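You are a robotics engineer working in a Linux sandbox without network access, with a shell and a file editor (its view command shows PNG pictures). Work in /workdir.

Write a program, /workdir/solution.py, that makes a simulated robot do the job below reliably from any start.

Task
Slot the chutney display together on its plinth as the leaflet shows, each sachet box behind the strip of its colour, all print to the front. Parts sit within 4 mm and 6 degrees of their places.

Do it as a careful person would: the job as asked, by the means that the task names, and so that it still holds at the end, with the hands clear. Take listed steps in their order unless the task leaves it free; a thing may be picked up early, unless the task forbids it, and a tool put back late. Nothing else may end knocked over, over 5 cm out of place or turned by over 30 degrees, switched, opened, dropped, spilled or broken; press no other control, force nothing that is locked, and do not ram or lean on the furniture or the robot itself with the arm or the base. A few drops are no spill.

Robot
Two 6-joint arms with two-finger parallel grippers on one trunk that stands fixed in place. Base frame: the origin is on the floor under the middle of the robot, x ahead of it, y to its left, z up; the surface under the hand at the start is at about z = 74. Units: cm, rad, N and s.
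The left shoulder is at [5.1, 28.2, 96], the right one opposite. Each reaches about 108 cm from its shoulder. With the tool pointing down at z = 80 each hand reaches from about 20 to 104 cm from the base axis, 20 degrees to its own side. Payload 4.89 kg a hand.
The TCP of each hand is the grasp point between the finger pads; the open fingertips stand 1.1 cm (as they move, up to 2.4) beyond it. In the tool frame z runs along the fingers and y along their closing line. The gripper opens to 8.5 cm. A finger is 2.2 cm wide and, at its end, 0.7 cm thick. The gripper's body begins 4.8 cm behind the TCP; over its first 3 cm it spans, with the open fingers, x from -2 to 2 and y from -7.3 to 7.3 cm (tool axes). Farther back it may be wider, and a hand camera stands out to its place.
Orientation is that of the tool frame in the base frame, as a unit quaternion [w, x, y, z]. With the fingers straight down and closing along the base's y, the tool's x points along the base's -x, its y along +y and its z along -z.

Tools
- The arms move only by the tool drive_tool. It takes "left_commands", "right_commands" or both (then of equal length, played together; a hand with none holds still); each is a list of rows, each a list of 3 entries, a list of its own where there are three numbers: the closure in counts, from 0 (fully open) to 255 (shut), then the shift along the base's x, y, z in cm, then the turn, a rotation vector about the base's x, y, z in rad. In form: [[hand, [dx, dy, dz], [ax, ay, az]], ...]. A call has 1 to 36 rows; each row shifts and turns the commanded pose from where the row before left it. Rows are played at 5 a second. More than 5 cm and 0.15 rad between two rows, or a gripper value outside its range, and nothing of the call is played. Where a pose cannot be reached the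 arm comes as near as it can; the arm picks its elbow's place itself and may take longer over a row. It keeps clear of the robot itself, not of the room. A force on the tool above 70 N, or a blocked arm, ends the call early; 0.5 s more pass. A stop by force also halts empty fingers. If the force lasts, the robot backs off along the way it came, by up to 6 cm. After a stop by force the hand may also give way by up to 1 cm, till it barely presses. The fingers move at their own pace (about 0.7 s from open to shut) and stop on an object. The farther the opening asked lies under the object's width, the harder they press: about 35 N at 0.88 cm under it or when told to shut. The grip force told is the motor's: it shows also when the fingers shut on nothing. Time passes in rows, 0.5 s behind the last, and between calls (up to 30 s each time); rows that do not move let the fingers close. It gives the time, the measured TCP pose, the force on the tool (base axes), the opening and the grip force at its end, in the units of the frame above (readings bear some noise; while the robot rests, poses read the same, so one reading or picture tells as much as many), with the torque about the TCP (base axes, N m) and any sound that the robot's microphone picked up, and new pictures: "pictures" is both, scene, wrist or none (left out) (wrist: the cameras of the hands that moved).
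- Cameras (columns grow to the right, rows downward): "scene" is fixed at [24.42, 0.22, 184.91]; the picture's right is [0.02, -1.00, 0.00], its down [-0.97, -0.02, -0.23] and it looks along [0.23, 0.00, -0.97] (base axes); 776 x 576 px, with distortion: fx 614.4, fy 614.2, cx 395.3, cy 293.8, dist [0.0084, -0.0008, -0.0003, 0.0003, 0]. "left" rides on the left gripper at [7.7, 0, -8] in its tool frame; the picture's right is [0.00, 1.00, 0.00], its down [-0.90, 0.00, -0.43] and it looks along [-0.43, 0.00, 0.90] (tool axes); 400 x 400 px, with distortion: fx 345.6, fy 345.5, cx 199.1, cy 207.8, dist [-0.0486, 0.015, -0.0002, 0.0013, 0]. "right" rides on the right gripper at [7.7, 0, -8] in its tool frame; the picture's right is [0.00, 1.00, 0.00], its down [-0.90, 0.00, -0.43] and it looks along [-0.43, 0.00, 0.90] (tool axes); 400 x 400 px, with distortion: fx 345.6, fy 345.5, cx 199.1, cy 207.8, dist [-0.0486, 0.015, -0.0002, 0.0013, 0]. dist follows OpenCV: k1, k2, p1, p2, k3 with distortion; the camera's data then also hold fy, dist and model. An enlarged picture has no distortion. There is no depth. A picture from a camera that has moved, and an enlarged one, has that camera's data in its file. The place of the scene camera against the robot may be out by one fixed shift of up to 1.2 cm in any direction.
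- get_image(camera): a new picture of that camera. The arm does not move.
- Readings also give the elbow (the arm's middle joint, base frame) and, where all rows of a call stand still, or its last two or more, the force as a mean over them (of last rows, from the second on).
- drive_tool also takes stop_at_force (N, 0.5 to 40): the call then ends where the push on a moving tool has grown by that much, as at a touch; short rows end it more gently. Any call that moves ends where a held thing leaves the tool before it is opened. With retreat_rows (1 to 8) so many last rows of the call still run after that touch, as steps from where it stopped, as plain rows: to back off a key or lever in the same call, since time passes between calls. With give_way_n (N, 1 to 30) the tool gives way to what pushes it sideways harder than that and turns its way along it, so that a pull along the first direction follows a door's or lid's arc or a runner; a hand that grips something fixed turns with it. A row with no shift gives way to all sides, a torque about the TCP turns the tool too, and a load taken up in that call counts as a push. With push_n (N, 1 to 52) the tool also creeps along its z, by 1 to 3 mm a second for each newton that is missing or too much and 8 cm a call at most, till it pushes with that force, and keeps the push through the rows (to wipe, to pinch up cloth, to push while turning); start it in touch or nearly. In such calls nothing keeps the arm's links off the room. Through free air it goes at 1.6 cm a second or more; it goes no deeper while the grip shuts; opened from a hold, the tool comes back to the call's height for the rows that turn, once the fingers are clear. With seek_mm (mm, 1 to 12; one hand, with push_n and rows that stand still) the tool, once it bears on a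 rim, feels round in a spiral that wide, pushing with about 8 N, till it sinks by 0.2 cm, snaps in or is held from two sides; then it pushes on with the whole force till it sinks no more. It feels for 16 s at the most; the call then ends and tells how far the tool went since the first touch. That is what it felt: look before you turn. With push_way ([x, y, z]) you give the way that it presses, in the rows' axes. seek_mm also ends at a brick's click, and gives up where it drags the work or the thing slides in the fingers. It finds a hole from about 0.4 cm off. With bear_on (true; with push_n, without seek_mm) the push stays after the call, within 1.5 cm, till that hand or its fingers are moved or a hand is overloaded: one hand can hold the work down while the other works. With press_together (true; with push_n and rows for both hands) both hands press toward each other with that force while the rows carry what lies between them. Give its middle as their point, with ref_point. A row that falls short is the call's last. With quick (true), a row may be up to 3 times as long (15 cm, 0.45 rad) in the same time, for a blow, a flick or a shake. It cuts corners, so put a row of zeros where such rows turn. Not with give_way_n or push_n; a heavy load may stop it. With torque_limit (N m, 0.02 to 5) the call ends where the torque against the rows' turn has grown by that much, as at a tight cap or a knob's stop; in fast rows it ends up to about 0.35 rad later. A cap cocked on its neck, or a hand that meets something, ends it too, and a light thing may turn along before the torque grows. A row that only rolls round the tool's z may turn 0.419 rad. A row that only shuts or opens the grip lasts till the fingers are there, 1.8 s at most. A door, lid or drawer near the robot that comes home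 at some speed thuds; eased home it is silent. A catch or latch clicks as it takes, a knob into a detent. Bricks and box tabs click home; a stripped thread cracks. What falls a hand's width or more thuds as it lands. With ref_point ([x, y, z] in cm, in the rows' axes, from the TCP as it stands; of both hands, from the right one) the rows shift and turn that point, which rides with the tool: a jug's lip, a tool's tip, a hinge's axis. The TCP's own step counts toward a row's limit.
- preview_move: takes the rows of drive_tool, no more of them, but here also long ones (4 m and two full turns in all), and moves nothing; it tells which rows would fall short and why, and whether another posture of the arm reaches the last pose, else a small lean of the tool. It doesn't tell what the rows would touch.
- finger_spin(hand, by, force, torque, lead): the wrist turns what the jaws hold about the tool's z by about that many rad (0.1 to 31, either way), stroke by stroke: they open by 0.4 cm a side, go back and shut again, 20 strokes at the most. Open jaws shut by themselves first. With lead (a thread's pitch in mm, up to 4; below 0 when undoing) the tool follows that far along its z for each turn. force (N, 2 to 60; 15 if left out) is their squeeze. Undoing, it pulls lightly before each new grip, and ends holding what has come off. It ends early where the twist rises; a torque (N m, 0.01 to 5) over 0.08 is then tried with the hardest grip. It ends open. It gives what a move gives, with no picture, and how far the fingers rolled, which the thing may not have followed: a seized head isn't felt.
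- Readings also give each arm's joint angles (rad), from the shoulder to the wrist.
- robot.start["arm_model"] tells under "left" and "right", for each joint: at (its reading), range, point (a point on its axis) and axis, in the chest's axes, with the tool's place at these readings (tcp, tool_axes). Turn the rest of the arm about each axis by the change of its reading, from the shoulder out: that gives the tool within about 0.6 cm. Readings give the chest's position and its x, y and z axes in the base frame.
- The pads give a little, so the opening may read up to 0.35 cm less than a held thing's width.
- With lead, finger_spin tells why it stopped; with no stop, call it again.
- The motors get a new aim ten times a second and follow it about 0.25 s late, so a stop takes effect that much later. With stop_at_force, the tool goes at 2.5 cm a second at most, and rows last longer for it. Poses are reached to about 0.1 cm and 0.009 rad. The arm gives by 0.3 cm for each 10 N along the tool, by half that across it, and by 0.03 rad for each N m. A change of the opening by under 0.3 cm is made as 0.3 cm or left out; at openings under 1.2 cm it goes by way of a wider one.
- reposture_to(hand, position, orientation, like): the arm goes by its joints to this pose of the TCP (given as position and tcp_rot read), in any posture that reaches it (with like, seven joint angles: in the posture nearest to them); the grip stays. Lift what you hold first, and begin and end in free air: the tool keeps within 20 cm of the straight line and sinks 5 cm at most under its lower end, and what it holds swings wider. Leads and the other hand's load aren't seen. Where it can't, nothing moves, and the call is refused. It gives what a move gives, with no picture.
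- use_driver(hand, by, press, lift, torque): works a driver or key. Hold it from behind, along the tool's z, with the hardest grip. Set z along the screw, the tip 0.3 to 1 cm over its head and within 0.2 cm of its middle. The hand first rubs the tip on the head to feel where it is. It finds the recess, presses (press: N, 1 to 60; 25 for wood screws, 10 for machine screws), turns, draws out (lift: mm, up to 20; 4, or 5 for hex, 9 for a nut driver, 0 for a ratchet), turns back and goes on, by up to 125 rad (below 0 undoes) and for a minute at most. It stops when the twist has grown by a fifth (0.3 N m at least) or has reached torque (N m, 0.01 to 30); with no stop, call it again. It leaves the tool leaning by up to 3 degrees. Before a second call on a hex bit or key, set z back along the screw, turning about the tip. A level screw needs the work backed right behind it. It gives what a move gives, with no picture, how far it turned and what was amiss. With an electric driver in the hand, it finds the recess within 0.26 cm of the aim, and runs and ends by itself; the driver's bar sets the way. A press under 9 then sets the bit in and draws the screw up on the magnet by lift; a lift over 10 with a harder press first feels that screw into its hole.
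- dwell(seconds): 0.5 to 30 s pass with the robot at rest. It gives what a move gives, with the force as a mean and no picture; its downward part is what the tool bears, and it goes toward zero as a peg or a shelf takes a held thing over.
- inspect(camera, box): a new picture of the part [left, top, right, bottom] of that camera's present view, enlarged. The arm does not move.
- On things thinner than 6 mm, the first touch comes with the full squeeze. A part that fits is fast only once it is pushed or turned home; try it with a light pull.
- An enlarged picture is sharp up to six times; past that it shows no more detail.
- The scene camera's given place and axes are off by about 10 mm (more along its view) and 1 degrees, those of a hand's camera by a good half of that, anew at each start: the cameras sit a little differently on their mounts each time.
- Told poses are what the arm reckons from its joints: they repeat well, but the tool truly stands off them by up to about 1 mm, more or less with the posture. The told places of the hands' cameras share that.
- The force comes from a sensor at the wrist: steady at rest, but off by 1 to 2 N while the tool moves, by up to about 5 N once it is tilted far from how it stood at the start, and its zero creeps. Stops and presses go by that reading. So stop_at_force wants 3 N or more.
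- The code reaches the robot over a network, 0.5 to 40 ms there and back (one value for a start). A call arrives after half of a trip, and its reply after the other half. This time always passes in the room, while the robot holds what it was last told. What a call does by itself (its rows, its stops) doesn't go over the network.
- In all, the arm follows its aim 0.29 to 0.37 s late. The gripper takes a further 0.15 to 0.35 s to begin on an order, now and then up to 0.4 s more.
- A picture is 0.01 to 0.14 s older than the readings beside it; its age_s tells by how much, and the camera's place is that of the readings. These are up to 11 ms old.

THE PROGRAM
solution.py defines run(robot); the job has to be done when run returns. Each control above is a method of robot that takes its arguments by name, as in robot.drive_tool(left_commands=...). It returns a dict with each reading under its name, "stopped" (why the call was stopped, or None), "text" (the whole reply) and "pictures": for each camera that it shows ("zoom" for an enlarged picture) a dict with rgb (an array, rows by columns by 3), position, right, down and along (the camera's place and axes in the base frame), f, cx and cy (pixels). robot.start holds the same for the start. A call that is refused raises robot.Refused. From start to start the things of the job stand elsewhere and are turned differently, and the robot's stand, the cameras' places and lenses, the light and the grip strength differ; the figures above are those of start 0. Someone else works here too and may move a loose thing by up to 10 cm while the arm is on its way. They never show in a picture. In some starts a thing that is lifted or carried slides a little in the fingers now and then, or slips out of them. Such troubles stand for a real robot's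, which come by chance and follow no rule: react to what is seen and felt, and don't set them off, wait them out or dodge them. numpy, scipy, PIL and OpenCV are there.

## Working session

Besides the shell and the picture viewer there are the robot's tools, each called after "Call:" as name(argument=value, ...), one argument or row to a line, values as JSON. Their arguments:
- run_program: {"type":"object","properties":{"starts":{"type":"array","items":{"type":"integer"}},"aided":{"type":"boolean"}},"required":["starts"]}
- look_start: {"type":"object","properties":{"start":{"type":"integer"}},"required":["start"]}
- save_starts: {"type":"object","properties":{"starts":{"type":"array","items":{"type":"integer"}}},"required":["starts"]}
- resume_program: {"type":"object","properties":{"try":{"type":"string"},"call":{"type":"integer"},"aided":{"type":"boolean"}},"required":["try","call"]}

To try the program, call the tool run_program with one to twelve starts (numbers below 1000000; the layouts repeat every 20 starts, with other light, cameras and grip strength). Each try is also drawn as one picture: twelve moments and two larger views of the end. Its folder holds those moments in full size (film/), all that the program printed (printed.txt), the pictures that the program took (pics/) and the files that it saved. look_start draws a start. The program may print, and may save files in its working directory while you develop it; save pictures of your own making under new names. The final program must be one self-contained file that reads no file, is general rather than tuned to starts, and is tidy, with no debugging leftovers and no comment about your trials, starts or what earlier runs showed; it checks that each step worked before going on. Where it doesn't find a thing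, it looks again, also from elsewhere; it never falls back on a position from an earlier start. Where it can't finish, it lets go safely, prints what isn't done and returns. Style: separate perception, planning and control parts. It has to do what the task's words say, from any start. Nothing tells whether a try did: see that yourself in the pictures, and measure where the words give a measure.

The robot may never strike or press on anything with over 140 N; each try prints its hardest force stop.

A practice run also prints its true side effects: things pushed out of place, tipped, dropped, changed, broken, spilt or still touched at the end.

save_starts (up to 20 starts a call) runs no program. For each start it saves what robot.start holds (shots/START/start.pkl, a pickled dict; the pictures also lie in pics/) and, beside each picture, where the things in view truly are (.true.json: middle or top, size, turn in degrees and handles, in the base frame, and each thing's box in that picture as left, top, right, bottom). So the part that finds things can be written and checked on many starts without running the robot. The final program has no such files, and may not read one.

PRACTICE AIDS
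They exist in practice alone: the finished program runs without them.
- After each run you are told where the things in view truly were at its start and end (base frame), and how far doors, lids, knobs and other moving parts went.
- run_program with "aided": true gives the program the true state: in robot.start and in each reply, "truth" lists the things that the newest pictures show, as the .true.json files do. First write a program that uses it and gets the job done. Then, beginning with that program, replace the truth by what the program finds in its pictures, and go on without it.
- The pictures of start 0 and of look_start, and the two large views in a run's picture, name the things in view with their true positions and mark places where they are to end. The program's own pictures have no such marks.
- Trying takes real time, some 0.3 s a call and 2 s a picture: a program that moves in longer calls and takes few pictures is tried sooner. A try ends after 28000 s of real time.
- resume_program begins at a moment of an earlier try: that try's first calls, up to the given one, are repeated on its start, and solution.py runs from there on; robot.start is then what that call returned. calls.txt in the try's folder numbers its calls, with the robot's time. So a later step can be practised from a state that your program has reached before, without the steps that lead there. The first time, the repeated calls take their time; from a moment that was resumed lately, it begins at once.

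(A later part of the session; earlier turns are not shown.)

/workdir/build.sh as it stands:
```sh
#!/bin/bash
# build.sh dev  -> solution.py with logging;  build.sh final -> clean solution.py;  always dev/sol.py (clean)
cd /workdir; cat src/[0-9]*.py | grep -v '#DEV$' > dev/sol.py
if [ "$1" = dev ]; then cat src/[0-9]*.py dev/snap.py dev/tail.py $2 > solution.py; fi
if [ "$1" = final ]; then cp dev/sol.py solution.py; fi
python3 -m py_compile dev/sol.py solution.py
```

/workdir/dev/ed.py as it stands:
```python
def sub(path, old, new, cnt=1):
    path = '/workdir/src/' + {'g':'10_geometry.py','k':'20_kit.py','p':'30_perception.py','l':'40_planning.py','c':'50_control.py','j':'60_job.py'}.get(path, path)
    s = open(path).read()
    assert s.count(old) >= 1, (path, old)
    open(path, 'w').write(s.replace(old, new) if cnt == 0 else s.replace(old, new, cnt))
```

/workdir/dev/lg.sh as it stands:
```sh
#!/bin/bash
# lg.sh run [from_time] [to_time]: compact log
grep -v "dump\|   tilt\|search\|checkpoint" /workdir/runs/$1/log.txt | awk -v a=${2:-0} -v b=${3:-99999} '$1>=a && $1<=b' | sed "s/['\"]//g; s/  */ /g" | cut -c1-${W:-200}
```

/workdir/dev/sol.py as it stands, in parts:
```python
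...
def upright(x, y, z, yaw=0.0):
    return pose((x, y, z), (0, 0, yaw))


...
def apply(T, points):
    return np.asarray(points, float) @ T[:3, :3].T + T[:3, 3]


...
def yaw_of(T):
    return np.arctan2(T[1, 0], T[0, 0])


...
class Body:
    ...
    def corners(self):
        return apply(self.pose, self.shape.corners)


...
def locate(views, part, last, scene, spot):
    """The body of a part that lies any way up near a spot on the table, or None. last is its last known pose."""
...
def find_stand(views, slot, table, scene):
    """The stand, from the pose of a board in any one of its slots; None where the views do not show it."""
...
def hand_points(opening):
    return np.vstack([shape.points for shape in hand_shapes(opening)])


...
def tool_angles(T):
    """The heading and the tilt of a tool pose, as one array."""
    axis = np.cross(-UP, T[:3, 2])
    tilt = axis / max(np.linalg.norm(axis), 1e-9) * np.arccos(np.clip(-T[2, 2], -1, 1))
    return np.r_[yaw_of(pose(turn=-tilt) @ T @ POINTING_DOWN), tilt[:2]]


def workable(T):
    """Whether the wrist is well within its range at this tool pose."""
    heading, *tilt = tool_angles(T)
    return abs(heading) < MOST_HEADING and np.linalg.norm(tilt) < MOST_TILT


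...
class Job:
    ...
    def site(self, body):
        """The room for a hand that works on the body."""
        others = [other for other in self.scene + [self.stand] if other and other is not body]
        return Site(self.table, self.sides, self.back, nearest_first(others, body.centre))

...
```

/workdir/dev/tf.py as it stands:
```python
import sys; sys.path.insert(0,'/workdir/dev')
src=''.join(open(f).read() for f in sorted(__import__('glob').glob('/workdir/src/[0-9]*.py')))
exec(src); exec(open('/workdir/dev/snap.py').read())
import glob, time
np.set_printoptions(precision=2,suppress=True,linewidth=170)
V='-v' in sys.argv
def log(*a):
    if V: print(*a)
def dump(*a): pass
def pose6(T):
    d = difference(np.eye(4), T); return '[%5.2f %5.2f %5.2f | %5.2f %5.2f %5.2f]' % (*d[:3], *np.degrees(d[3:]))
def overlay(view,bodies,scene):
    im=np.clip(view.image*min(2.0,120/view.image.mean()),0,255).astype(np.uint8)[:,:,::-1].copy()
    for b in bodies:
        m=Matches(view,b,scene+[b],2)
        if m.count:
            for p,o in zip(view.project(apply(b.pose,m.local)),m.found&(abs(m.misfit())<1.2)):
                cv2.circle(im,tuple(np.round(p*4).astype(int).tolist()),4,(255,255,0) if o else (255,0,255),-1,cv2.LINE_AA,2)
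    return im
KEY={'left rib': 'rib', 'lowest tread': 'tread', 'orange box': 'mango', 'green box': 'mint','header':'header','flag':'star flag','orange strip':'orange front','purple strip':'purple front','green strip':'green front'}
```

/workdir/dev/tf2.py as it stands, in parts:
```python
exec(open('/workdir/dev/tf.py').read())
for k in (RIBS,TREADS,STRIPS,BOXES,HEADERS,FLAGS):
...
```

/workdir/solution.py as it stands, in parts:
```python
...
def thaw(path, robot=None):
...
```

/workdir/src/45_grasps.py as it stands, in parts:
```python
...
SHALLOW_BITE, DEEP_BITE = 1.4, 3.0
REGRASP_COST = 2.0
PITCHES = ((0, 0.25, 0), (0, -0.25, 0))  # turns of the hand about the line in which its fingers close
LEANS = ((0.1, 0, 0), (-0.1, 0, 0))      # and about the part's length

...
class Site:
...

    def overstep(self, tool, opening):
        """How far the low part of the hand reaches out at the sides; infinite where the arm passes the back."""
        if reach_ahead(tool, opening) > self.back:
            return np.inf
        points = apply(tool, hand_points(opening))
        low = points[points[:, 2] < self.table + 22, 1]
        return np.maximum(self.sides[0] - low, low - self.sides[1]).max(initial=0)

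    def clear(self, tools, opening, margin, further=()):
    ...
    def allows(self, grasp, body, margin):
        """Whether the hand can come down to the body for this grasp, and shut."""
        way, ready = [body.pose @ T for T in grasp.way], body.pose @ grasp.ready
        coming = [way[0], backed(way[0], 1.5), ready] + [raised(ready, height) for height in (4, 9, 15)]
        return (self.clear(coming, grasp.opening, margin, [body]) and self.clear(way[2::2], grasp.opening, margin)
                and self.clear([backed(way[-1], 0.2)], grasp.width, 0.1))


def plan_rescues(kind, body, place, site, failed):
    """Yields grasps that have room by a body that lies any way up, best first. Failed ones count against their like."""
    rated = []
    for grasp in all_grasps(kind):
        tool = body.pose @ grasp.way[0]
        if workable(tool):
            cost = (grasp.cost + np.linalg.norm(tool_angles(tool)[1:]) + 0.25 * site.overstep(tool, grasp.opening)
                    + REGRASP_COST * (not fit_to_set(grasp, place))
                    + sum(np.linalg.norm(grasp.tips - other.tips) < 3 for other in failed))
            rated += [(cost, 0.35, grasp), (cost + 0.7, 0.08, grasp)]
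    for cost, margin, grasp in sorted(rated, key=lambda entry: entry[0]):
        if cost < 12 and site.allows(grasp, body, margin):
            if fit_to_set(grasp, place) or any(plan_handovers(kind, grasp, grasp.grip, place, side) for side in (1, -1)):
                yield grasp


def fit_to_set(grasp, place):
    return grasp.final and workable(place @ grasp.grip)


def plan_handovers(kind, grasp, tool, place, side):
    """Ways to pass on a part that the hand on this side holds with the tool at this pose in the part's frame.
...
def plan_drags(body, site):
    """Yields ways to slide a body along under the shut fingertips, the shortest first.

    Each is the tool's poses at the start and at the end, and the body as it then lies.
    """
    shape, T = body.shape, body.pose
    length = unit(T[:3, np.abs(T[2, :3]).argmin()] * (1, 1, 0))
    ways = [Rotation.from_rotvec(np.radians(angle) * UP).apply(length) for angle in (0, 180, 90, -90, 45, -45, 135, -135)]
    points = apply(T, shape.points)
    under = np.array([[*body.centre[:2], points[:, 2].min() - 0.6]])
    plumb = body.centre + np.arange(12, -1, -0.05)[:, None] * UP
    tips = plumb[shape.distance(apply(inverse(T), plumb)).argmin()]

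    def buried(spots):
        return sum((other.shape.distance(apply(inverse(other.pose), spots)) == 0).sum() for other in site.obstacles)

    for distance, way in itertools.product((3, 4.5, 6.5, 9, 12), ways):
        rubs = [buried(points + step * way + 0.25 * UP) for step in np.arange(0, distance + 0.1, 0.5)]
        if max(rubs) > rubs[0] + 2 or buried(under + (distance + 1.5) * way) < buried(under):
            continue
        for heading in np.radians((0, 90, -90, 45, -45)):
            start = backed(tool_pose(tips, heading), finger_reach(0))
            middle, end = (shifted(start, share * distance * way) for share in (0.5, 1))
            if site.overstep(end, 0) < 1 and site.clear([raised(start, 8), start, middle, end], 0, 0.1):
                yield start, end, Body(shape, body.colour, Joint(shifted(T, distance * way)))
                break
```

```bash
cd /workdir && timeout 560 python3 dev/tf2.py '' 2>&1 | cut -c1-190
```

```text
543 0.1s; 456 0.1s; 1042 0.2s; 440 0.1s; 970 0.2s; 42 0.0s; 
0/f_flag                lean 90 0.0s  tips [ 0.  1. 11.] w 0.8 o 2.2   ang [10. -0.  0.] over 0.0
0/f_green_box           lean 0 0.1s  tips [0.  0.  3.9] w 2.8 o 3.9 final  ang [86. -0. -0.] over 0.0
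0/f_header             [-0.03 -0.08] lean 90 0.7s push [ 0.54 -2.95] tips [9.1 0.  6.5] w 0.5 o 3.1  scoop ang [10. 44.  8.] over 0.0
0/f_lowest_tread        lean 0 0.1s  tips [-2.2  0.   0. ] w 4.6 o 5.9 final  ang [88. -0.  0.] over 0.0
0/f_orange_strip       [-0.04 -0.07] lean 4 0.1s  tips [0.  0.  4.5] w 0.5 o 2.7 final  ang [100.  -4.   0.] over 0.0
16/f_left_rib          [-0.12 -0.08] lean 16 1.7s  tips [8.9 0.  5.6] w 0.5 o 1.6   ang [89. 44. 18.] over 0.0
17/f_flag               lean 3 0.0s  tips [ 0.  -0.2 15.8] w 1.1 o 3.3 final  ang [93.  0. -3.] over 1.0
17/f_header            [0.1  0.01] lean 58 0.2s  tips [-0.   0.  11.6] w 0.5 o 2.0 final scoop ang [-90.   0. -38.] over 0.0
17/f_lowest_tread       lean 0 0.1s  tips [-2.2  0.   0. ] w 4.6 o 5.9 final  ang [-92.   0.   0.] over 0.0
17/f_orange_box         lean 0 0.1s  tips [2.2 0.  3.9] w 2.8 o 3.9 final  ang [87. -0. -0.] over 0.0
17/f_purple_strip      [0.08 0.02] lean 58 1.4s push [ 0.02 -3.  ] tips [9.2 0.2 2.9] w 6.0 o 7.4   ang [-90.   1. -15.] over 0.0
18/f_flag               lean 2 0.0s  tips [ 0.  -0.2 15.8] w 1.1 o 3.3 final  ang [91. -0. -2.] over 0.0
18/f_green_box          lean 0 0.1s  tips [0.  0.  3.9] w 2.8 o 3.9 final  ang [101.   0.  -0.] over 0.0
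18/f_header            [0.08 0.01] lean 5 0.1s  tips [0.  0.  9.7] w 0.5 o 2.7 final  ang [83. -1. -5.] over 0.0
18/f_lowest_tread       lean 0 0.1s  tips [-2.2  0.   0. ] w 4.6 o 5.9 final  ang [-92.   0.   0.] over 0.0
18/f_purple_strip      [0.04 0.01] lean 0 0.1s  tips [0.  0.  4.5] w 0.5 o 2.7 final  ang [83.  0. -0.] over 0.0
19/f_green_box          lean 0 0.1s  tips [0.  0.  3.9] w 2.8 o 3.9 final  ang [95.  0. -0.] over 0.0
19/f_header            [0.08 0.02] lean 91 1.0s push [0.09 3.  ] tips [-9.1  0.   8.7] w 0.5 o 3.9  scoop ang [ -2. -35.   2.] over 16.7
19/f_lowest_tread       lean 0 0.1s  tips [-2.2  0.   0. ] w 4.6 o 5.9 final  ang [-88.  -0.   0.] over 0.0
19/f_purple_strip      [0.07 0.01] lean 0 0.1s  tips [0.  0.  4.5] w 0.5 o 2.7 final  ang [88.  0. -0.] over 0.0
3/f_left_rib           [-0.08 -0.07] lean 0 0.1s  tips [ 3.3  0.  11.6] w 0.5 o 2.7 final  ang [-89.   0.  -0.] over 0.0
7/f_left_rib           [-0.57  0.03] lean 18 1.1s  tips [8.9 0.  5.6] w 0.5 o 1.6   ang [79. 46. 11.] over 0.0
9/f_left_rib           [-0.04  0.01] lean 0 0.1s  tips [ 3.3  0.  11.6] w 0.5 o 2.7 final  ang [-81.   0.  -0.] over 0.0
```

```bash
cd /workdir && python3 - <<'EOF'
import sys; sys.path.insert(0,'/workdir/dev')
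from ed import sub
G='45_grasps.py'
sub(G,'''        if workable(tool):
            cost = (grasp.cost + np.linalg.norm(tool_angles(tool)[1:]) + 0.25 * site.overstep(tool, grasp.opening)
''','''        overstep = site.overstep(tool, grasp.opening)
        if workable(tool) and overstep < MOST_OVERSTEP:
            cost = (grasp.cost + np.linalg.norm(tool_angles(tool)[1:]) + 0.25 * overstep
''')
sub(G,'''    for cost, margin, grasp in sorted(rated, key=lambda entry: entry[0]):
        if cost < 12 and site.allows(grasp, body, margin):
            if fit_to_set(grasp, place) or any(plan_handovers(kind, grasp, grasp.grip, place, side) for side in (1, -1)):
                yield grasp
''','''    for _, margin, grasp in sorted(rated, key=lambda entry: entry[0]):
        handovers = (plan_handovers(kind, grasp, grasp.grip, place, side) for side in (1, -1))
        if site.allows(grasp, body, margin) and (fit_to_set(grasp, place) or any(handovers)):
            yield grasp
''')
sub(G,'''REGRASP_COST = 2.0
''','''REGRASP_COST = 2.0
MOST_OVERSTEP = 11.0
''')
EOF
timeout 560 python3 dev/tf2.py 'header' 2>&1 | cut -c1-190
```

```text
543 0.1s; 456 0.1s; 1042 0.2s; 440 0.1s; 970 0.2s; 42 0.0s; 
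0/f_header             [-0.03 -0.08] lean 90 0.7s push [ 0.54 -2.95] tips [9.1 0.  6.5] w 0.5 o 3.1  scoop ang [10. 44.  8.] over 0.0
17/f_header            [0.1  0.01] lean 58 0.2s  tips [-0.   0.  11.6] w 0.5 o 2.0 final scoop ang [-90.   0. -38.] over 0.0
18/f_header            [0.08 0.01] lean 5 0.1s  tips [0.  0.  9.7] w 0.5 o 2.7 final  ang [83. -1. -5.] over 0.0
19/f_header            [0.08 0.02] lean 91 11.5s push [8.74 8.22] tips [ 9.1  0.  11. ] w 0.5 o 2.6  scoop ang [-2. 55. -1.] over 0.0
```

```bash
cd /workdir && cat > /tmp/t.py <<'EOF'
exec(open('/workdir/dev/tf.py').read())
f=glob.glob('/workdir/runs/027_start19/f_header.pkl')[0]
part,last,views,scene,truth=thaw(f)
spot=np.r_[apply(last,part.kind.shape.centre)[:2],74.0]
stand=find_stand(views,upright(*last[:2,3],74,yaw_of(last)),74.0,scene)
b=locate(views,part,last,scene+[stand],spot)
c=np.vstack([o.corners for o in scene]); print(b.corners.min(0),b.corners.max(0),'sides',c[:,1].min()-3,c[:,1].max()+3,'stand',stand.corners.min(0),stand.corners.max(0), 'plinth', scene[0].corners.min(0),scene[0].corners.max(0))
cv2.imwrite('/tmp/o.png',np.hstack([overlay(v,[b,stand],scene) for v in views[::2]]))
EOF
python3 /tmp/t.py
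```

```text
[56.7  11.5  75.87] [70.33 32.89 76.49] sides -55.74518286976276 36.30577114108349 stand [39.96 10.46 73.92] [73.6  34.39 75.99] plinth [ 43.76 -21.54  73.86] [67.87  7.42 76.38]
```

View /tmp/o.png

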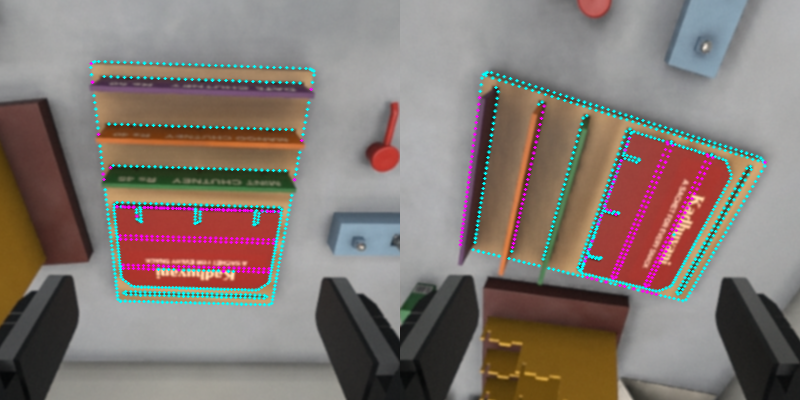

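```bash
cd /workdir && python3 - <<'EOF'
import sys; sys.path.insert(0,'/workdir/dev')
from ed import sub
G='45_grasps.py'
sub(G,'MOST_OVERSTEP = 11.0','MOST_OVERSTEP = 18.0')
sub(G,'''        points = apply(tool, hand_points(opening))
        low = points[points[:, 2] < self.table + 22, 1]
        return np.maximum(self.sides[0] - low, low - self.sides[1]).max(initial=0)
''','''        points = apply(tool, hand_points(opening))
        return self.outside(points[points[:, 2] < self.table + 22])
''')
sub(G,'''    def overstep(self, tool, opening):''','''    def outside(self, points):
        """How far the points reach out at the sides."""
        return np.maximum(self.sides[0] - points[:, 1], points[:, 1] - self.sides[1]).max(initial=0)

    def overstep(self, tool, opening):''')
sub(G,'''        if max(rubs) > rubs[0] + 2 or buried(under + (distance + 1.5) * way) < buried(under):
            continue
''','''        if (max(rubs) > rubs[0] + 2 or buried(under + (distance + 1.5) * way) < buried(under)
                or site.outside(points + distance * way) > site.outside(points) + 1):
            continue
''')
EOF
timeout 560 python3 dev/tf2.py 'header' 2>&1 | cut -c1-190; ./build.sh dev
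```

```text
543 0.1s; 456 0.1s; 1042 0.2s; 440 0.1s; 970 0.2s; 42 0.0s; 
0/f_header             [-0.03 -0.08] lean 90 0.7s push [ 0.54 -2.95] tips [9.1 0.  6.5] w 0.5 o 3.1  scoop ang [10. 44.  8.] over 0.0
17/f_header            [0.1  0.01] lean 58 0.2s  tips [-0.   0.  11.6] w 0.5 o 2.0 final scoop ang [-90.   0. -38.] over 0.0
18/f_header            [0.08 0.01] lean 5 0.1s  tips [0.  0.  9.7] w 0.5 o 2.7 final  ang [83. -1. -5.] over 0.0
19/f_header            [0.08 0.02] lean 91 1.1s push [0.09 3.  ] tips [-9.1  0.   8.7] w 0.5 o 3.9  scoop ang [ -2. -35.   2.] over 16.7
```

Call:
run_program(
  starts=[46,30,31,32,33,34],
)

```text
start 46: the program ran to its end; ended at 1267 s after 1127 calls; force stops 0; side effects: none; picture: runs/042_start46/film.png
truly, at the start (base frame, cm): display plinth middle [41.6, -11.3, 75.2], turned -91.0 degrees; stepped rib middle [49.9, 19.2, 84.0], turned -102.0 degrees; stepped rib middle [54.8, 18.2, 84.0], turned -102.0 degrees; stepped rib middle [59.6, 17.1, 84.0], turned -102.0 degrees; display tread middle [27.9, -41.4, 75.6], turned -84.0 degrees; orange front strip middle [35.2, 22.4, 77.6], turned -102.0 degrees; mango sachet box middle [52.7, -35.1, 76.8], turned -89.0 degrees; display tread middle [36.1, -40.5, 75.6], turned -84.0 degrees; green front strip middle [40.1, 21.4, 77.6], turned -102.0 degrees; mint sachet box middle [25.0, -7.2, 76.8], turned -94.0 degrees; display tread middle [44.4, -39.6, 75.6], turned -84.0 degrees; purple front strip middle [30.3, 23.5, 77.6], turned -102.0 degrees; date sachet box middle [57.5, -37.0, 76.8], turned -90.0 degrees; red header board middle [45.0, 20.3, 81.1], turned -102.0 degrees; star flag middle [51.0, -51.4, 85.2], turned -88.0 degrees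; leaflet middle [69.4, -33.0, 87.3], turned -90.0 degrees
truly, at the end (base frame, cm): display plinth middle [41.6, -11.3, 75.2], turned -91.0 degrees; stepped rib middle [41.7, -3.8, 83.9], turned -1.0 degrees; stepped rib middle [41.6, -11.3, 83.9], turned -1.0 degrees; stepped rib middle [41.4, -18.8, 83.9], turned -1.0 degrees; display tread middle [35.3, -11.3, 80.6], turned -91.0 degrees; orange front strip middle [32.6, -11.1, 79.8], turned -91.0 degrees; mango sachet box middle [33.5, -11.2, 83.9], turned -91.0 degrees; display tread middle [41.3, -11.4, 85.1], turned 89.0 degrees; green front strip middle [38.5, -11.3, 84.3], turned -91.0 degrees; mint sachet box middle [25.7, -22.0, 1.4], turned 168.0 degrees; display tread middle [47.3, -11.4, 89.6], turned 89.0 degrees; purple front strip middle [44.6, -11.4, 88.8], turned -91.0 degrees; date sachet box middle [57.5, -37.0, 76.8], turned -90.0 degrees; red header board middle [49.9, 19.3, 81.1], turned -102.0 degrees; star flag middle [51.0, -51.4, 85.2], turned -88.0 degrees; pump barrel middle [51.0, 60.0, 80.1], turned -90.0 degrees
273 SETBACK lowest tread no grasp of it has room and is in reach
676 SETBACK green box it slipped out of the fingers
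762 SETBACK green box it was not found
844 SETBACK green box it was not found
928 SETBACK green box it was not found
1010 SETBACK green box it was not found
1093 SETBACK green box it was not found
1175 SETBACK green box it was not found
1258 SETBACK green box it was not found
Stopped: the green box failed, as it was not found.
Not in place: green box, purple box, header, flag

start 30: the program ran to its end; ended at 822 s after 535 calls; force stops 0; side effects: none; picture: runs/042_start30/film.png
truly, at the start (base frame, cm): display plinth middle [59.7, 2.7, 75.2], turned -101.0 degrees; stepped rib middle [65.4, 32.1, 84.0], turned -91.0 degrees; stepped rib middle [70.3, 32.0, 84.0], turned -91.0 degrees; stepped rib middle [75.3, 32.0, 84.0], turned -91.0 degrees; display tread middle [40.3, -32.6, 75.6], turned -86.0 degrees; orange front strip middle [50.4, 32.3, 77.6], turned -91.0 degrees; mango sachet box middle [68.0, -27.2, 76.8], turned -89.0 degrees; display tread middle [48.6, -32.0, 75.6], turned -86.0 degrees; green front strip middle [55.4, 32.2, 77.6], turned -91.0 degrees; mint sachet box middle [41.4, 2.2, 76.8], turned -78.0 degrees; display tread middle [56.8, -31.4, 75.6], turned -86.0 degrees; date sachet box middle [72.5, -27.0, 76.8], turned -90.0 degrees; red header board middle [60.4, 32.2, 81.1], turned -91.0 degrees; star flag middle [68.1, -40.5, 85.2], turned -103.0 degrees; board stand middle [60.4, 32.2, 75.0], turned -91.0 degrees; tread rest middle [48.6, -32.0, 74.7], turned -86.0 degrees
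truly, at the end (base frame, cm): display plinth middle [59.7, 2.7, 75.2], turned -101.0 degrees; stepped rib middle [61.1, 10.1, 83.9], turned -11.0 degrees; stepped rib middle [59.7, 2.7, 83.9], turned -11.0 degrees; stepped rib middle [58.4, -4.7, 83.9], turned -11.0 degrees; display tread middle [53.6, 3.9, 80.6], turned 79.0 degrees; orange front strip middle [50.9, 4.4, 79.8], turned -101.0 degrees; mango sachet box middle [53.5, 3.9, 83.7], turned -101.0 degrees; display tread middle [59.5, 2.8, 85.1], turned 80.0 degrees; green front strip middle [56.8, 3.3, 84.3], turned -101.0 degrees; mint sachet box middle [59.5, 2.8, 88.2], turned -101.0 degrees; display tread middle [65.4, 1.7, 89.6], turned 80.0 degrees; purple front strip middle [62.7, 2.1, 88.8], turned -100.0 degrees; date sachet box middle [65.4, 1.6, 92.7], turned -101.0 degrees; red header board middle [68.6, 1.0, 95.9], turned -101.0 degrees; star flag middle [51.4, -7.9, 85.2], turned -101.0 degrees; coriander sauce bottle middle [51.2, -54.2, 84.2], turned -55.0 degrees
717 SETBACK header it did not sit in its place after letting go
The display is built.

start 31: the program ran to its end; ended at 1043 s after 636 calls; force stops 0; side effects: none; picture: runs/042_start31/film.png
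truly, at the start (base frame, cm): display plinth middle [64.8, 8.4, 75.2], turned -89.0 degrees; stepped rib middle [77.5, 40.3, 84.0], turned -84.0 degrees; stepped rib middle [82.5, 40.8, 84.0], turned -84.0 degrees; stepped rib middle [87.5, 41.4, 84.0], turned -84.0 degrees; display tread middle [46.5, -21.9, 75.6], turned -81.0 degrees; orange front strip middle [62.6, 38.6, 77.6], turned -84.0 degrees; mango sachet box middle [70.3, -17.0, 76.8], turned -92.0 degrees; display tread middle [54.7, -20.6, 75.6], turned -81.0 degrees; green front strip middle [67.6, 39.2, 77.6], turned -84.0 degrees; mint sachet box middle [46.7, 11.5, 76.8], turned -54.0 degrees; display tread middle [62.9, -19.2, 75.6], turned -81.0 degrees; purple front strip middle [57.6, 38.1, 77.6], turned -84.0 degrees; date sachet box middle [76.5, -15.3, 76.8], turned -87.0 degrees; red header board middle [72.5, 39.7, 81.1], turned -84.0 degrees; star flag middle [74.8, -30.1, 85.2], turned -77.0 degrees; coriander sauce bottle middle [63.8, -44.2, 84.2], turned -140.0 degrees
truly, at the end (base frame, cm): display plinth middle [64.7, 8.3, 75.2], turned -90.0 degrees; stepped rib middle [64.6, 15.8, 83.9], turned 0.0 degrees; stepped rib middle [64.7, 8.3, 83.9], turned 0.0 degrees; stepped rib middle [64.8, 0.8, 83.9], turned 0.0 degrees; display tread middle [58.4, 8.2, 80.6], turned -90.0 degrees; orange front strip middle [55.7, 8.2, 79.8], turned -90.0 degrees; mango sachet box middle [58.4, 8.3, 83.7], turned -89.0 degrees; display tread middle [64.4, 8.3, 85.1], turned 91.0 degrees; green front strip middle [61.7, 8.3, 84.3], turned -89.0 degrees; mint sachet box middle [64.4, 8.3, 88.2], turned -89.0 degrees; display tread middle [70.4, 8.4, 89.6], turned -89.0 degrees; purple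 front strip middle [67.7, 8.4, 88.8], turned -89.0 degrees; date sachet box middle [70.3, 8.3, 92.7], turned -90.0 degrees; red header board middle [73.7, 8.3, 95.9], turned -89.0 degrees; star flag middle [58.2, -3.7, 85.2], turned -90.0 degrees; coriander sauce bottle middle [56.2, -44.2, 84.2], turned -55.0 degrees
369 SETBACK top tread it slipped out of the fingers
431 SETBACK top tread it slipped out of the fingers
The display is built.

start 32: the program ran to its end; ended at 811 s after 530 calls; force stops 0; side effects: none; picture: runs/042_start32/film.png
truly, at the start (base frame, cm): display plinth middle [62.7, -1.4, 75.2], turned -95.0 degrees; stepped rib middle [77.0, 33.5, 84.0], turned -90.0 degrees; stepped rib middle [82.0, 33.4, 84.0], turned -90.0 degrees; stepped rib middle [87.0, 33.4, 84.0], turned -90.0 degrees; display tread middle [47.1, -32.3, 75.6], turned -92.0 degrees; orange front strip middle [62.0, 33.6, 77.6], turned -90.0 degrees; mango sachet box middle [72.0, -25.7, 76.8], turned -96.0 degrees; display tread middle [55.4, -32.5, 75.6], turned -92.0 degrees; green front strip middle [67.0, 33.5, 77.6], turned -90.0 degrees; mint sachet box middle [46.4, -3.8, 76.8], turned -92.0 degrees; display tread middle [63.7, -32.8, 75.6], turned -92.0 degrees; purple front strip middle [57.0, 33.6, 77.6], turned -90.0 degrees; date sachet box middle [77.5, -27.0, 76.8], turned -90.0 degrees; red header board middle [72.0, 33.5, 81.1], turned -90.0 degrees; star flag middle [72.6, -40.0, 85.2], turned -55.0 degrees; tread rest middle [55.4, -32.5, 74.7], turned -92.0 degrees
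truly, at the end (base frame, cm): display plinth middle [62.6, -1.4, 75.2], turned -95.0 degrees; stepped rib middle [63.3, 6.1, 83.9], turned -5.0 degrees; stepped rib middle [62.6, -1.4, 83.9], turned -5.0 degrees; stepped rib middle [62.0, -8.8, 83.9], turned -5.0 degrees; display tread middle [56.4, -0.9, 80.6], turned -95.0 degrees; orange front strip middle [53.7, -0.5, 79.8], turned -95.0 degrees; mango sachet box middle [56.3, -0.8, 83.7], turned -95.0 degrees; display tread middle [62.4, -1.4, 85.1], turned -95.0 degrees; green front strip middle [59.7, -1.1, 84.3], turned -95.0 degrees; mint sachet box middle [62.3, -1.3, 88.2], turned -95.0 degrees; display tread middle [68.3, -1.8, 89.6], turned 85.0 degrees; purple front strip middle [65.7, -1.6, 88.8], turned -95.0 degrees; date sachet box middle [68.2, -1.8, 92.7], turned -95.0 degrees; red header board middle [71.6, -2.1, 95.9], turned -95.0 degrees; star flag middle [55.4, -12.9, 85.2], turned -95.0 degrees; coriander sauce bottle middle [56.2, -54.2, 84.2], turned -55.0 degrees
The display is built.

start 33: the program ran to its end; ended at 870 s after 559 calls; force stops 0; side effects: none; picture: runs/042_start33/film.png
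truly, at the start (base frame, cm): display plinth middle [56.3, -0.5, 75.2], turned -93.0 degrees; stepped rib middle [58.2, 29.2, 84.0], turned -106.0 degrees; stepped rib middle [63.0, 27.9, 84.0], turned -106.0 degrees; stepped rib middle [67.8, 26.5, 84.0], turned -106.0 degrees; display tread middle [37.7, -28.6, 75.6], turned -98.0 degrees; orange front strip middle [43.8, 33.4, 77.6], turned -106.0 degrees; mango sachet box middle [62.9, -24.7, 76.8], turned -89.0 degrees; display tread middle [45.9, -29.7, 75.6], turned -98.0 degrees; green front strip middle [48.6, 32.0, 77.6], turned -106.0 degrees; mint sachet box middle [38.0, -4.9, 76.8], turned 113.0 degrees; display tread middle [54.2, -30.8, 75.6], turned -98.0 degrees; purple front strip middle [39.0, 34.8, 77.6], turned -106.0 degrees; date sachet box middle [67.5, -27.0, 76.8], turned -90.0 degrees; red header board middle [53.4, 30.6, 81.1], turned -106.0 degrees; star flag middle [62.1, -40.7, 85.2], turned -77.0 degrees; tread rest middle [45.9, -29.7, 74.7], turned -98.0 degrees
truly, at the end (base frame, cm): display plinth middle [56.2, -0.6, 75.2], turned -93.0 degrees; stepped rib middle [56.5, 6.9, 83.9], turned -3.0 degrees; stepped rib middle [56.2, -0.6, 83.9], turned -3.0 degrees; stepped rib middle [55.8, -8.0, 83.9], turned -3.0 degrees; display tread middle [49.9, -0.2, 80.6], turned 87.0 degrees; orange front strip middle [47.2, -0.1, 79.8], turned -93.0 degrees; mango sachet box middle [49.9, -0.4, 83.7], turned -93.0 degrees; display tread middle [55.9, -0.5, 85.1], turned -93.0 degrees; green front strip middle [53.2, -0.4, 84.3], turned -93.0 degrees; mint sachet box middle [55.9, -0.5, 88.2], turned -93.0 degrees; display tread middle [61.8, -0.8, 89.6], turned -93.0 degrees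; purple front strip middle [59.2, -0.7, 88.8], turned -93.0 degrees; date sachet box middle [61.8, -0.9, 92.7], turned -93.0 degrees; red header board middle [65.1, -1.0, 95.9], turned -93.0 degrees; star flag middle [50.0, -12.2, 85.2], turned -93.0 degrees; coriander sauce bottle middle [46.2, -54.2, 84.2], turned -55.0 degrees
300 SETBACK middle tread it was no longer where it had been seen
The display is built.

start 34: the program ran to its end; ended at 852 s after 537 calls; force stops 0; side effects: none; picture: runs/042_start34/film.png
truly, at the start (base frame, cm): display plinth middle [65.5, 9.1, 75.2], turned -91.0 degrees; stepped rib middle [69.3, 37.5, 84.0], turned -88.0 degrees; stepped rib middle [74.3, 37.6, 84.0], turned -88.0 degrees; stepped rib middle [79.3, 37.8, 84.0], turned -88.0 degrees; display tread middle [45.9, -16.7, 75.6], turned -98.0 degrees; orange front strip middle [54.3, 37.0, 77.6], turned -88.0 degrees; mango sachet box middle [71.8, -14.0, 76.8], turned -88.0 degrees; display tread middle [54.1, -17.8, 75.6], turned -98.0 degrees; green front strip middle [59.3, 37.2, 77.6], turned -88.0 degrees; mint sachet box middle [47.3, 13.1, 76.8], turned -93.0 degrees; display tread middle [62.3, -18.9, 75.6], turned -98.0 degrees; purple front strip middle [49.3, 36.9, 77.6], turned -88.0 degrees; date sachet box middle [76.7, -17.7, 76.8], turned -90.0 degrees; red header board middle [64.3, 37.3, 81.1], turned -88.0 degrees; star flag middle [72.3, -30.4, 85.2], turned -68.0 degrees; board stand middle [64.3, 37.3, 75.0], turned -88.0 degrees
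truly, at the end (base frame, cm): display plinth middle [65.5, 9.1, 75.2], turned -91.0 degrees; stepped rib middle [65.6, 16.6, 83.9], turned -1.0 degrees; stepped rib middle [65.5, 9.1, 83.9], turned -1.0 degrees; stepped rib middle [65.3, 1.6, 83.9], turned -1.0 degrees; display tread middle [59.2, 9.2, 80.6], turned -91.0 degrees; orange front strip middle [56.5, 9.2, 79.8], turned -91.0 degrees; mango sachet box middle [59.1, 9.2, 83.7], turned -91.0 degrees; display tread middle [65.2, 9.1, 85.1], turned -91.0 degrees; green front strip middle [62.5, 9.1, 84.3], turned -91.0 degrees; mint sachet box middle [65.1, 9.0, 88.2], turned -91.0 degrees; display tread middle [71.2, 9.0, 89.6], turned 89.0 degrees; purple front strip middle [68.5, 9.0, 88.8], turned -91.0 degrees; date sachet box middle [71.2, 8.8, 92.7], turned -91.0 degrees; red header board middle [74.4, 8.9, 95.9], turned -91.0 degrees; star flag middle [59.0, -2.8, 85.2], turned -91.0 degrees; coriander sauce bottle middle [56.2, -44.2, 84.2], turned -55.0 degrees
The display is built.
```

```bash
cd /workdir && W=200 dev/lg.sh 042_start46 655 720 | grep -v "guess\|silhou\|support\|display 0\|preview" | head -20; W=330 dev/lg.sh 042_start46 265 300 | grep -v "support\|display 0" | sed 's/hand would fall short//; s/the arm would meet//; s/no clear posture reaches the last pose from here; it does with the tool//' | cut -c1-210 | head -40
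```

```text
 658 inspect green [25.12 -7.18 76.62] yaw 85.9 tilt 0.1 True 1 1
 658 print (0.2119047619047619, np.False_)
 665 grasp green [24.98 -7.16 76.6 ] yaw -94.1 tilt 0.1 opening 3.9 width 2.8 [0. 0. 3.9] True 1 [85.93 -0. -0.09]
 671 gripped 2.66 7.2 [ 0.4 -0.5 0.7]
 673 lifted True [ 0.1 0.5 -2.3] 2.66
 676 right stopped: stopped in row 14 (right hand): the held thing left the tool; the comm [41.29, -11.26, 102.13] [0.1, 0.4, 0.2] 2.44
 676 SETBACK green box it slipped out of the fingers
 676 at [(left, array([ 41.95, 46.03, 113.86]), 8.47), (right, array([ 41.29, -11.26, 102.13]), 2.44)]
 701 LOCATED green box None None
 269 preview right [ 22.02 -42.14 99.87] [ 6.3 -0.38 3.48] right : row 2, 3 (row 2:  the robots body; short by 5.4 cm and 0.506 rad;  turned by [-0.262, -0.035, 0.017] rad about the base axes)
 273 inspect cream [ 28.04 -41.46 75.48] yaw -83.5 tilt 0.0 True 2 2
 273 preview right [ 27.79 -39.27 75.58] [96.46 -0.01 0.05] right : row 4, 5, 6 (row 4:  the robots body; short by 4.9 cm and 0.0 rad; another posture of the arm reaches the last pose)
 273 preview right [ 28.29 -43.64 75.58] [-83.54 -0.01 0.05] right : row 4, 5, 6 (row 4:  the robots body; short by 4.6 cm and 0.0 rad; another posture of the arm reaches the last pose)
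 273 preview right [ 27.79 -39.27 75.58] [96.46 -0.01 0.05] right : row 4, 5, 6 (row 4:  the robots body; short by 4.9 cm and 0.0 rad; another posture of the arm reaches the last pose)
 273 preview right [ 28.29 -43.64 75.58] [-83.54 -0.01 0.05] right : row 4, 5, 6 (row 4:  the robots body; short by 4.6 cm and 0.0 rad; another posture of the arm reaches the last pose)
 273 preview right [ 27.72 -39.28 75.58] [96.46 0.63 -5.65] right : row 3, 4, 5, 6 (row 3:  the robots body; short by 0.6 cm and 0.297 rad; another posture of the arm reaches the last pose)
 273 preview right [ 28.22 -43.65 75.58] [-83.54 0.63 -5.65] right : row 3, 4, 5, 6, 7 (row 3:  the robots body; short by 0.8 cm and 0.349 rad; another posture of the arm reaches the last pose)
 273 preview right [ 27.87 -39.26 75.57] [96.46 -0.66 5.74] right : row 4, 5, 6 (row 4:  the robots body; short by 1.2 cm and 0.0 rad; another posture of the arm reaches the last pose)
 273 preview right [ 28.36 -43.63 75.58] [-83.54 -0.66 5.74] right : row 4, 5, 6 (row 4:  the robots body; short by 0.9 cm and 0.0 rad;  turned by [-0.035, 0.262, 0.0] rad about the base axes)
 273 preview right [ 27.72 -39.28 75.58] [96.46 0.63 -5.65] right : row 3, 4, 5, 6 (row 3:  the robots body; short by 0.6 cm and 0.297 rad; another posture of the arm reaches the last pose)
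 273 preview right [ 27.87 -39.26 75.57] [96.46 -0.66 5.74] right : row 4, 5, 6 (row 4:  the robots body; short by 1.2 cm and 0.0 rad; another posture of the arm reaches the last pose)
 273 preview right [ 27.82 -39.45 75.56] [96.46 14.22 1.66] right : row 4, 5, 6 (row 4:  the robots body; short by 2.6 cm and 0.0 rad; another posture of the arm reaches the last pose)
 273 preview right [ 27.77 -39.09 75.56] [ 96.47 -14.25 -1.57] right : row 4, 5, 6 (row 4:  the robots body; short by 5.3 cm and 0.0 rad; another posture of the arm reaches the last pose)
 273 preview right [ 28.22 -43.65 75.58] [-83.54 0.63 -5.65] right : row 3, 4, 5, 6, 7 (row 3:  the robots body; short by 0.8 cm and 0.349 rad; another posture of the arm reaches the last pose)
 273 preview right [ 28.36 -43.63 75.58] [-83.54 -0.66 5.74] right : row 4, 5, 6 (row 4:  the robots body; short by 0.9 cm and 0.0 rad;  turned by [-0.035, 0.262, 0.0] rad about the base axes)
 273 preview right [ 28.31 -43.83 75.56] [-83.54 14.22 1.66] right : row 5, 6, 7 (row 5:  the robots body; short by 0.4 cm and 0.0 rad;  turned by [-0.035, 0.244, 0.07] rad about the base axes)
 273 preview right [ 28.27 -43.46 75.56] [-83.53 -14.25 -1.57] right : row 5, 6, 7 (row 5:  the robots body; short by 6.9 cm and 0.0 rad; another posture of the arm reaches the last pose)
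 273 preview right [ 27.72 -39.28 75.58] [96.46 0.63 -5.65] right : row 3, 4, 5, 6 (row 3:  the robots body; short by 0.6 cm and 0.297 rad; another posture of the arm reaches the last pose)
 273 preview right [ 27.87 -39.26 75.57] [96.46 -0.66 5.74] right : row 4, 5, 6 (row 4:  the robots body; short by 1.2 cm and 0.0 rad; another posture of the arm reaches the last pose)
 273 preview right [ 27.82 -39.45 75.56] [96.46 14.22 1.66] right : row 4, 5, 6 (row 4:  the robots body; short by 2.6 cm and 0.0 rad; another posture of the arm reaches the last pose)
 273 preview right [ 27.77 -39.09 75.56] [ 96.47 -14.25 -1.57] right : row 4, 5, 6 (row 4:  the robots body; short by 5.3 cm and 0.0 rad; another posture of the arm reaches the last pose)
 273 preview right [ 28.22 -43.65 75.58] [-83.54 0.63 -5.65] right : row 3, 4, 5, 6, 7 (row 3:  the robots body; short by 0.8 cm and 0.349 rad; another posture of the arm reaches the last pose)
 273 preview right [ 28.36 -43.63 75.58] [-83.54 -0.66 5.74] right : row 4, 5, 6 (row 4:  the robots body; short by 0.9 cm and 0.0 rad;  turned by [-0.035, 0.262, 0.0] rad about the base axes)
 273 preview right [ 28.31 -43.83 75.56] [-83.54 14.22 1.66] right : row 5, 6, 7 (row 5:  the robots body; short by 0.4 cm and 0.0 rad;  turned by [-0.035, 0.244, 0.07] rad about the base axes)
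 273 preview right [ 28.27 -43.46 75.56] [-83.53 -14.25 -1.57] right : row 5, 6, 7 (row 5:  the robots body; short by 6.9 cm and 0.0 rad; another posture of the arm reaches the last pose)
 273 preview right [ 27.65 -39.29 75.56] [ 96.46 1.28 -11.34] right : row 3, 4, 5, 6, 7 (row 3:  the robots body; short by 1.1 cm and 0.541 rad;  turned by [-0.192, 0.157, -0.035] rad about the base axes)
 273 preview right [ 27.79 -39.27 75.58] [96.46 -0.01 0.05] right : row 4, 5, 6 (row 4:  the robots body; short by 4.9 cm and 0.0 rad; another posture of the arm reaches the last pose)
 273 preview right [ 27.74 -39.46 75.55] [95.74 14.82 -4.1 ] right : row 3, 4, 5, 6 (row 3:  the robots body; short by 1.2 cm and 0.663 rad; another posture of the arm reaches the last pose)
 273 preview right [ 27.7 -39.09 75.55] [ 97.19 -13.55 -7.31] right : row 5, 6, 7 (row 5:  the robots body; short by 8.7 cm and 0.0 rad; another posture of the arm reaches the last pose)
 273 preview right [ 28.14 -43.66 75.56] [-83.54 1.28 -11.34] right : row 2, 3, 4, 5, 6, 7 (row 2:  the robots body; short by 0.3 cm and 0.14 rad;  turned by [-0.192, 0.157, -0.035] rad about the base axes)
 273 preview right [ 28.29 -43.64 75.58] [-83.54 -0.01 0.05] right : row 4, 5, 6 (row 4:  the robots body; short by 4.6 cm and 0.0 rad; another posture of the arm reaches the last pose)
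 273 preview right [ 28.24 -43.83 75.55] [-84.26 14.82 -4.1 ] right : row 5, 6, 7 (row 5:  the robots body; short by 9.0 cm and 0.0 rad; another posture of the arm reaches the last pose)
 273 preview right [ 28.19 -43.47 75.55] [-82.81 -13.55 -7.31] right : row 5, 6, 7 (row 5:  the robots body; short by 9.8 cm and 0.0 rad; another posture of the arm reaches the last pose)
 273 preview right [ 27.79 -39.27 75.58] [96.46 -0.01 0.05] right : row 4, 5, 6 (row 4:  the robots body; short by 4.9 cm and 0.0 rad; another posture of the arm reaches the last pose)
 273 preview right [ 27.94 -39.25 75.56] [96.46 -1.3 11.43] right : row 6 (row 6:  the robots body; short by 1.2 cm and 0.0 rad;  turned by [0.035, -0.262, 0.0] rad about the base axes)
 273 preview right [ 27.89 -39.44 75.55] [97.18 13.52 7.4 ] right : row 6, 7 (row 6:  the robots body; short by 2.3 cm and 0.0 rad;  turned by [0.035, -0.244, -0.07] rad about the base axes)
 273 preview right [ 27.85 -39.08 75.55] [ 95.75 -14.85 4.19] right : row 4, 5, 6 (row 4:  the robots body; short by 0.8 cm and 0.0 rad;  turned by [0.035, -0.244, 0.07] rad about the base axes)
 273 preview right [ 28.29 -43.64 75.58] [-83.54 -0.01 0.05] right : row 4, 5, 6 (row 4:  the robots body; short by 4.6 cm and 0.0 rad; another posture of the arm reaches the last pose)
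 273 preview right [ 28.44 -43.62 75.56] [-83.54 -1.3 11.43] right : row 6 (row 6:  the robots body; short by 0.6 cm and 0.0 rad;  turned by [-0.035, 0.262, 0.0] rad about the base axes)
```

View /workdir/runs/042_start46/film.png

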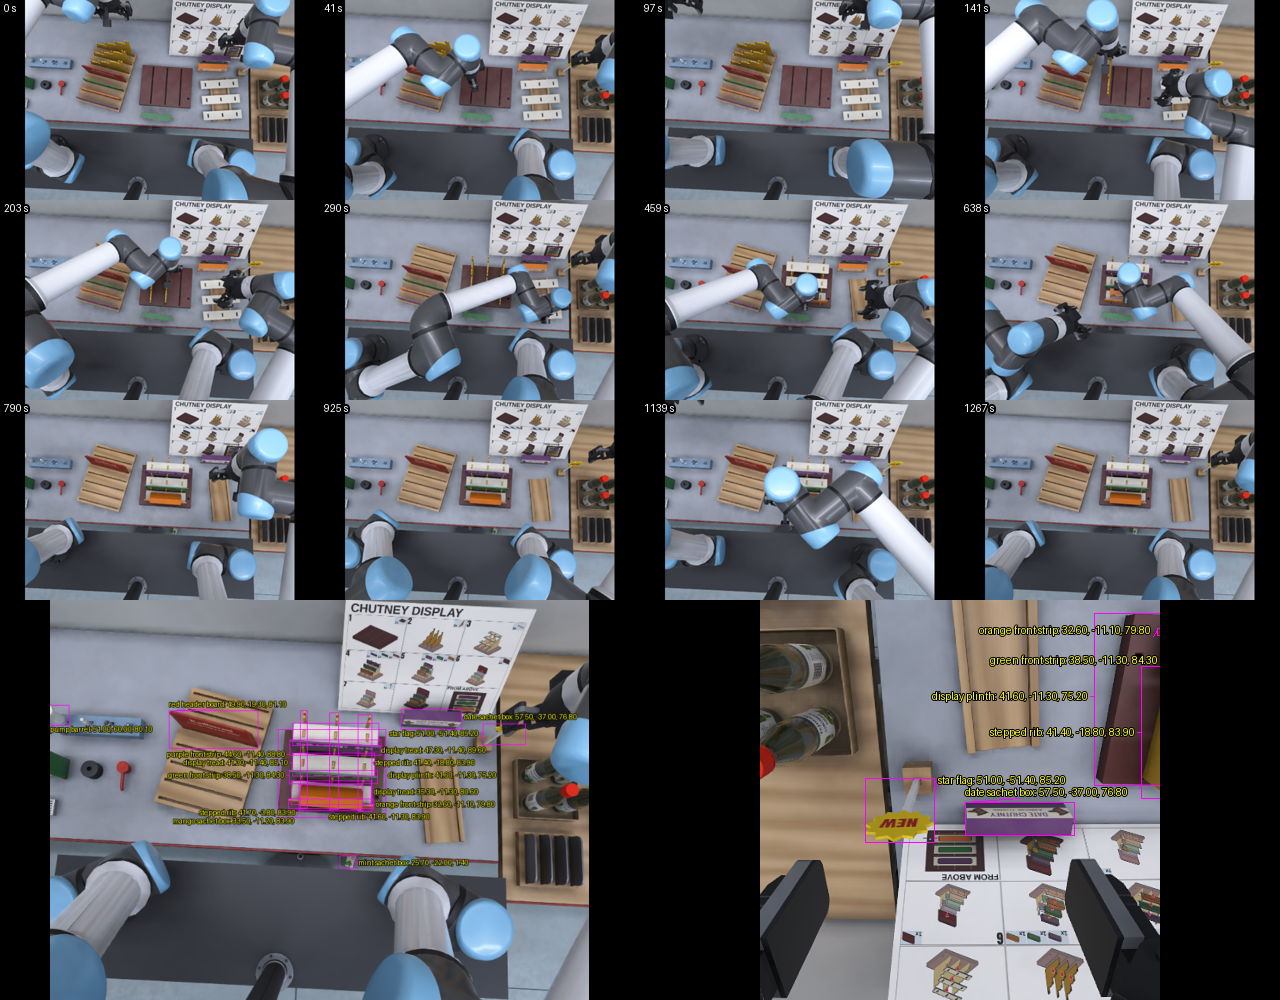

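```bash
cd /workdir && for f in runs/*/log.txt; do awk -v f=$f '/gripped/{g=$1; gf=$4} / grasp /{c=$3} /lifted/{l=$1} /left the tool/{print substr(f,6,12), c, "grip",gf, "dt",$1-g, $1-l, $7, $(NF-6),$(NF-5),$(NF-4)}' $f; done; python3 - <<'EOF'
import cv2,numpy as np,glob
ims=[cv2.resize(cv2.imread(glob.glob(f'/workdir/shots/{s}/**/*scene.png',recursive=True)[0]),(388,288)) for s in (0,1,3,6,8,11,13,14)]
cv2.imwrite('/tmp/o.png',np.vstack([np.hstack(ims[:4]),np.hstack(ims[4:])]))
EOF
```

```text
017_start1/l gold grip 26.7 dt 5 2 10 [61.86, 20.67, 110.57]
017_start2/l purple grip 8.8 dt 2 65 8 [72.51, -32.01, 83.22]
021_start5/l purple grip 23.7 dt 4 1 6 [42.32, 23.61, 98.3]
022_start1/l cream grip 18.8 dt 22 20 6 [64.6, -4.84, 93.04]
022_start7/l gold grip 30.0 dt 5 2 8 [65.5, 38.85, 110.42]
022_start8/l gold grip 39.7 dt 3 1 4 [73.91, 26.97, 100.45]
025_start10/ orange grip 29.4 dt 5 3 10 [50.46, 25.93, 102.95]
025_start11/ red grip 24.3 dt 3 1 5 [72.66, 39.62, 91.59]
025_start13/ green grip 6.2 dt 2 137 8 [37.99, -4.77, 83.14]
031_start2/l cream grip 18.3 dt 5 3 9 [49.87, -36.03, 98.37]
031_start2/l orange grip 8.2 dt 4 2 8 [65.94, -29.39, 102.98]
031_start3/l orange grip 6.7 dt 2 45 8 [61.11, -25.55, 83.17]
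031_start3/l purple grip 8.1 dt 5 3 11 [64.81, -15.05, 102.21]
038_start26/ cream grip 18.4 dt 4 2 7 [27.95, -39.21, 97.22]
038_start26/ cream grip 18.0 dt 7 5 26 [31.99, -22.03, 98.75]
039_start26/ cream grip 18.6 dt 4 2 7 [27.85, -39.19, 97.18]
039_start26/ cream grip 17.7 dt 8 6 27 [32.26, -21.39, 98.77]
042_start31/ cream grip 19.0 dt 5 3 10 [64.33, -9.99, 99.06]
042_start31/ cream grip 2.8 dt 1 65 1 [62.61, -16.38, 77.99]
042_start46/ green grip 7.2 dt 5 3 14 [41.29, -11.26, 102.13]
```

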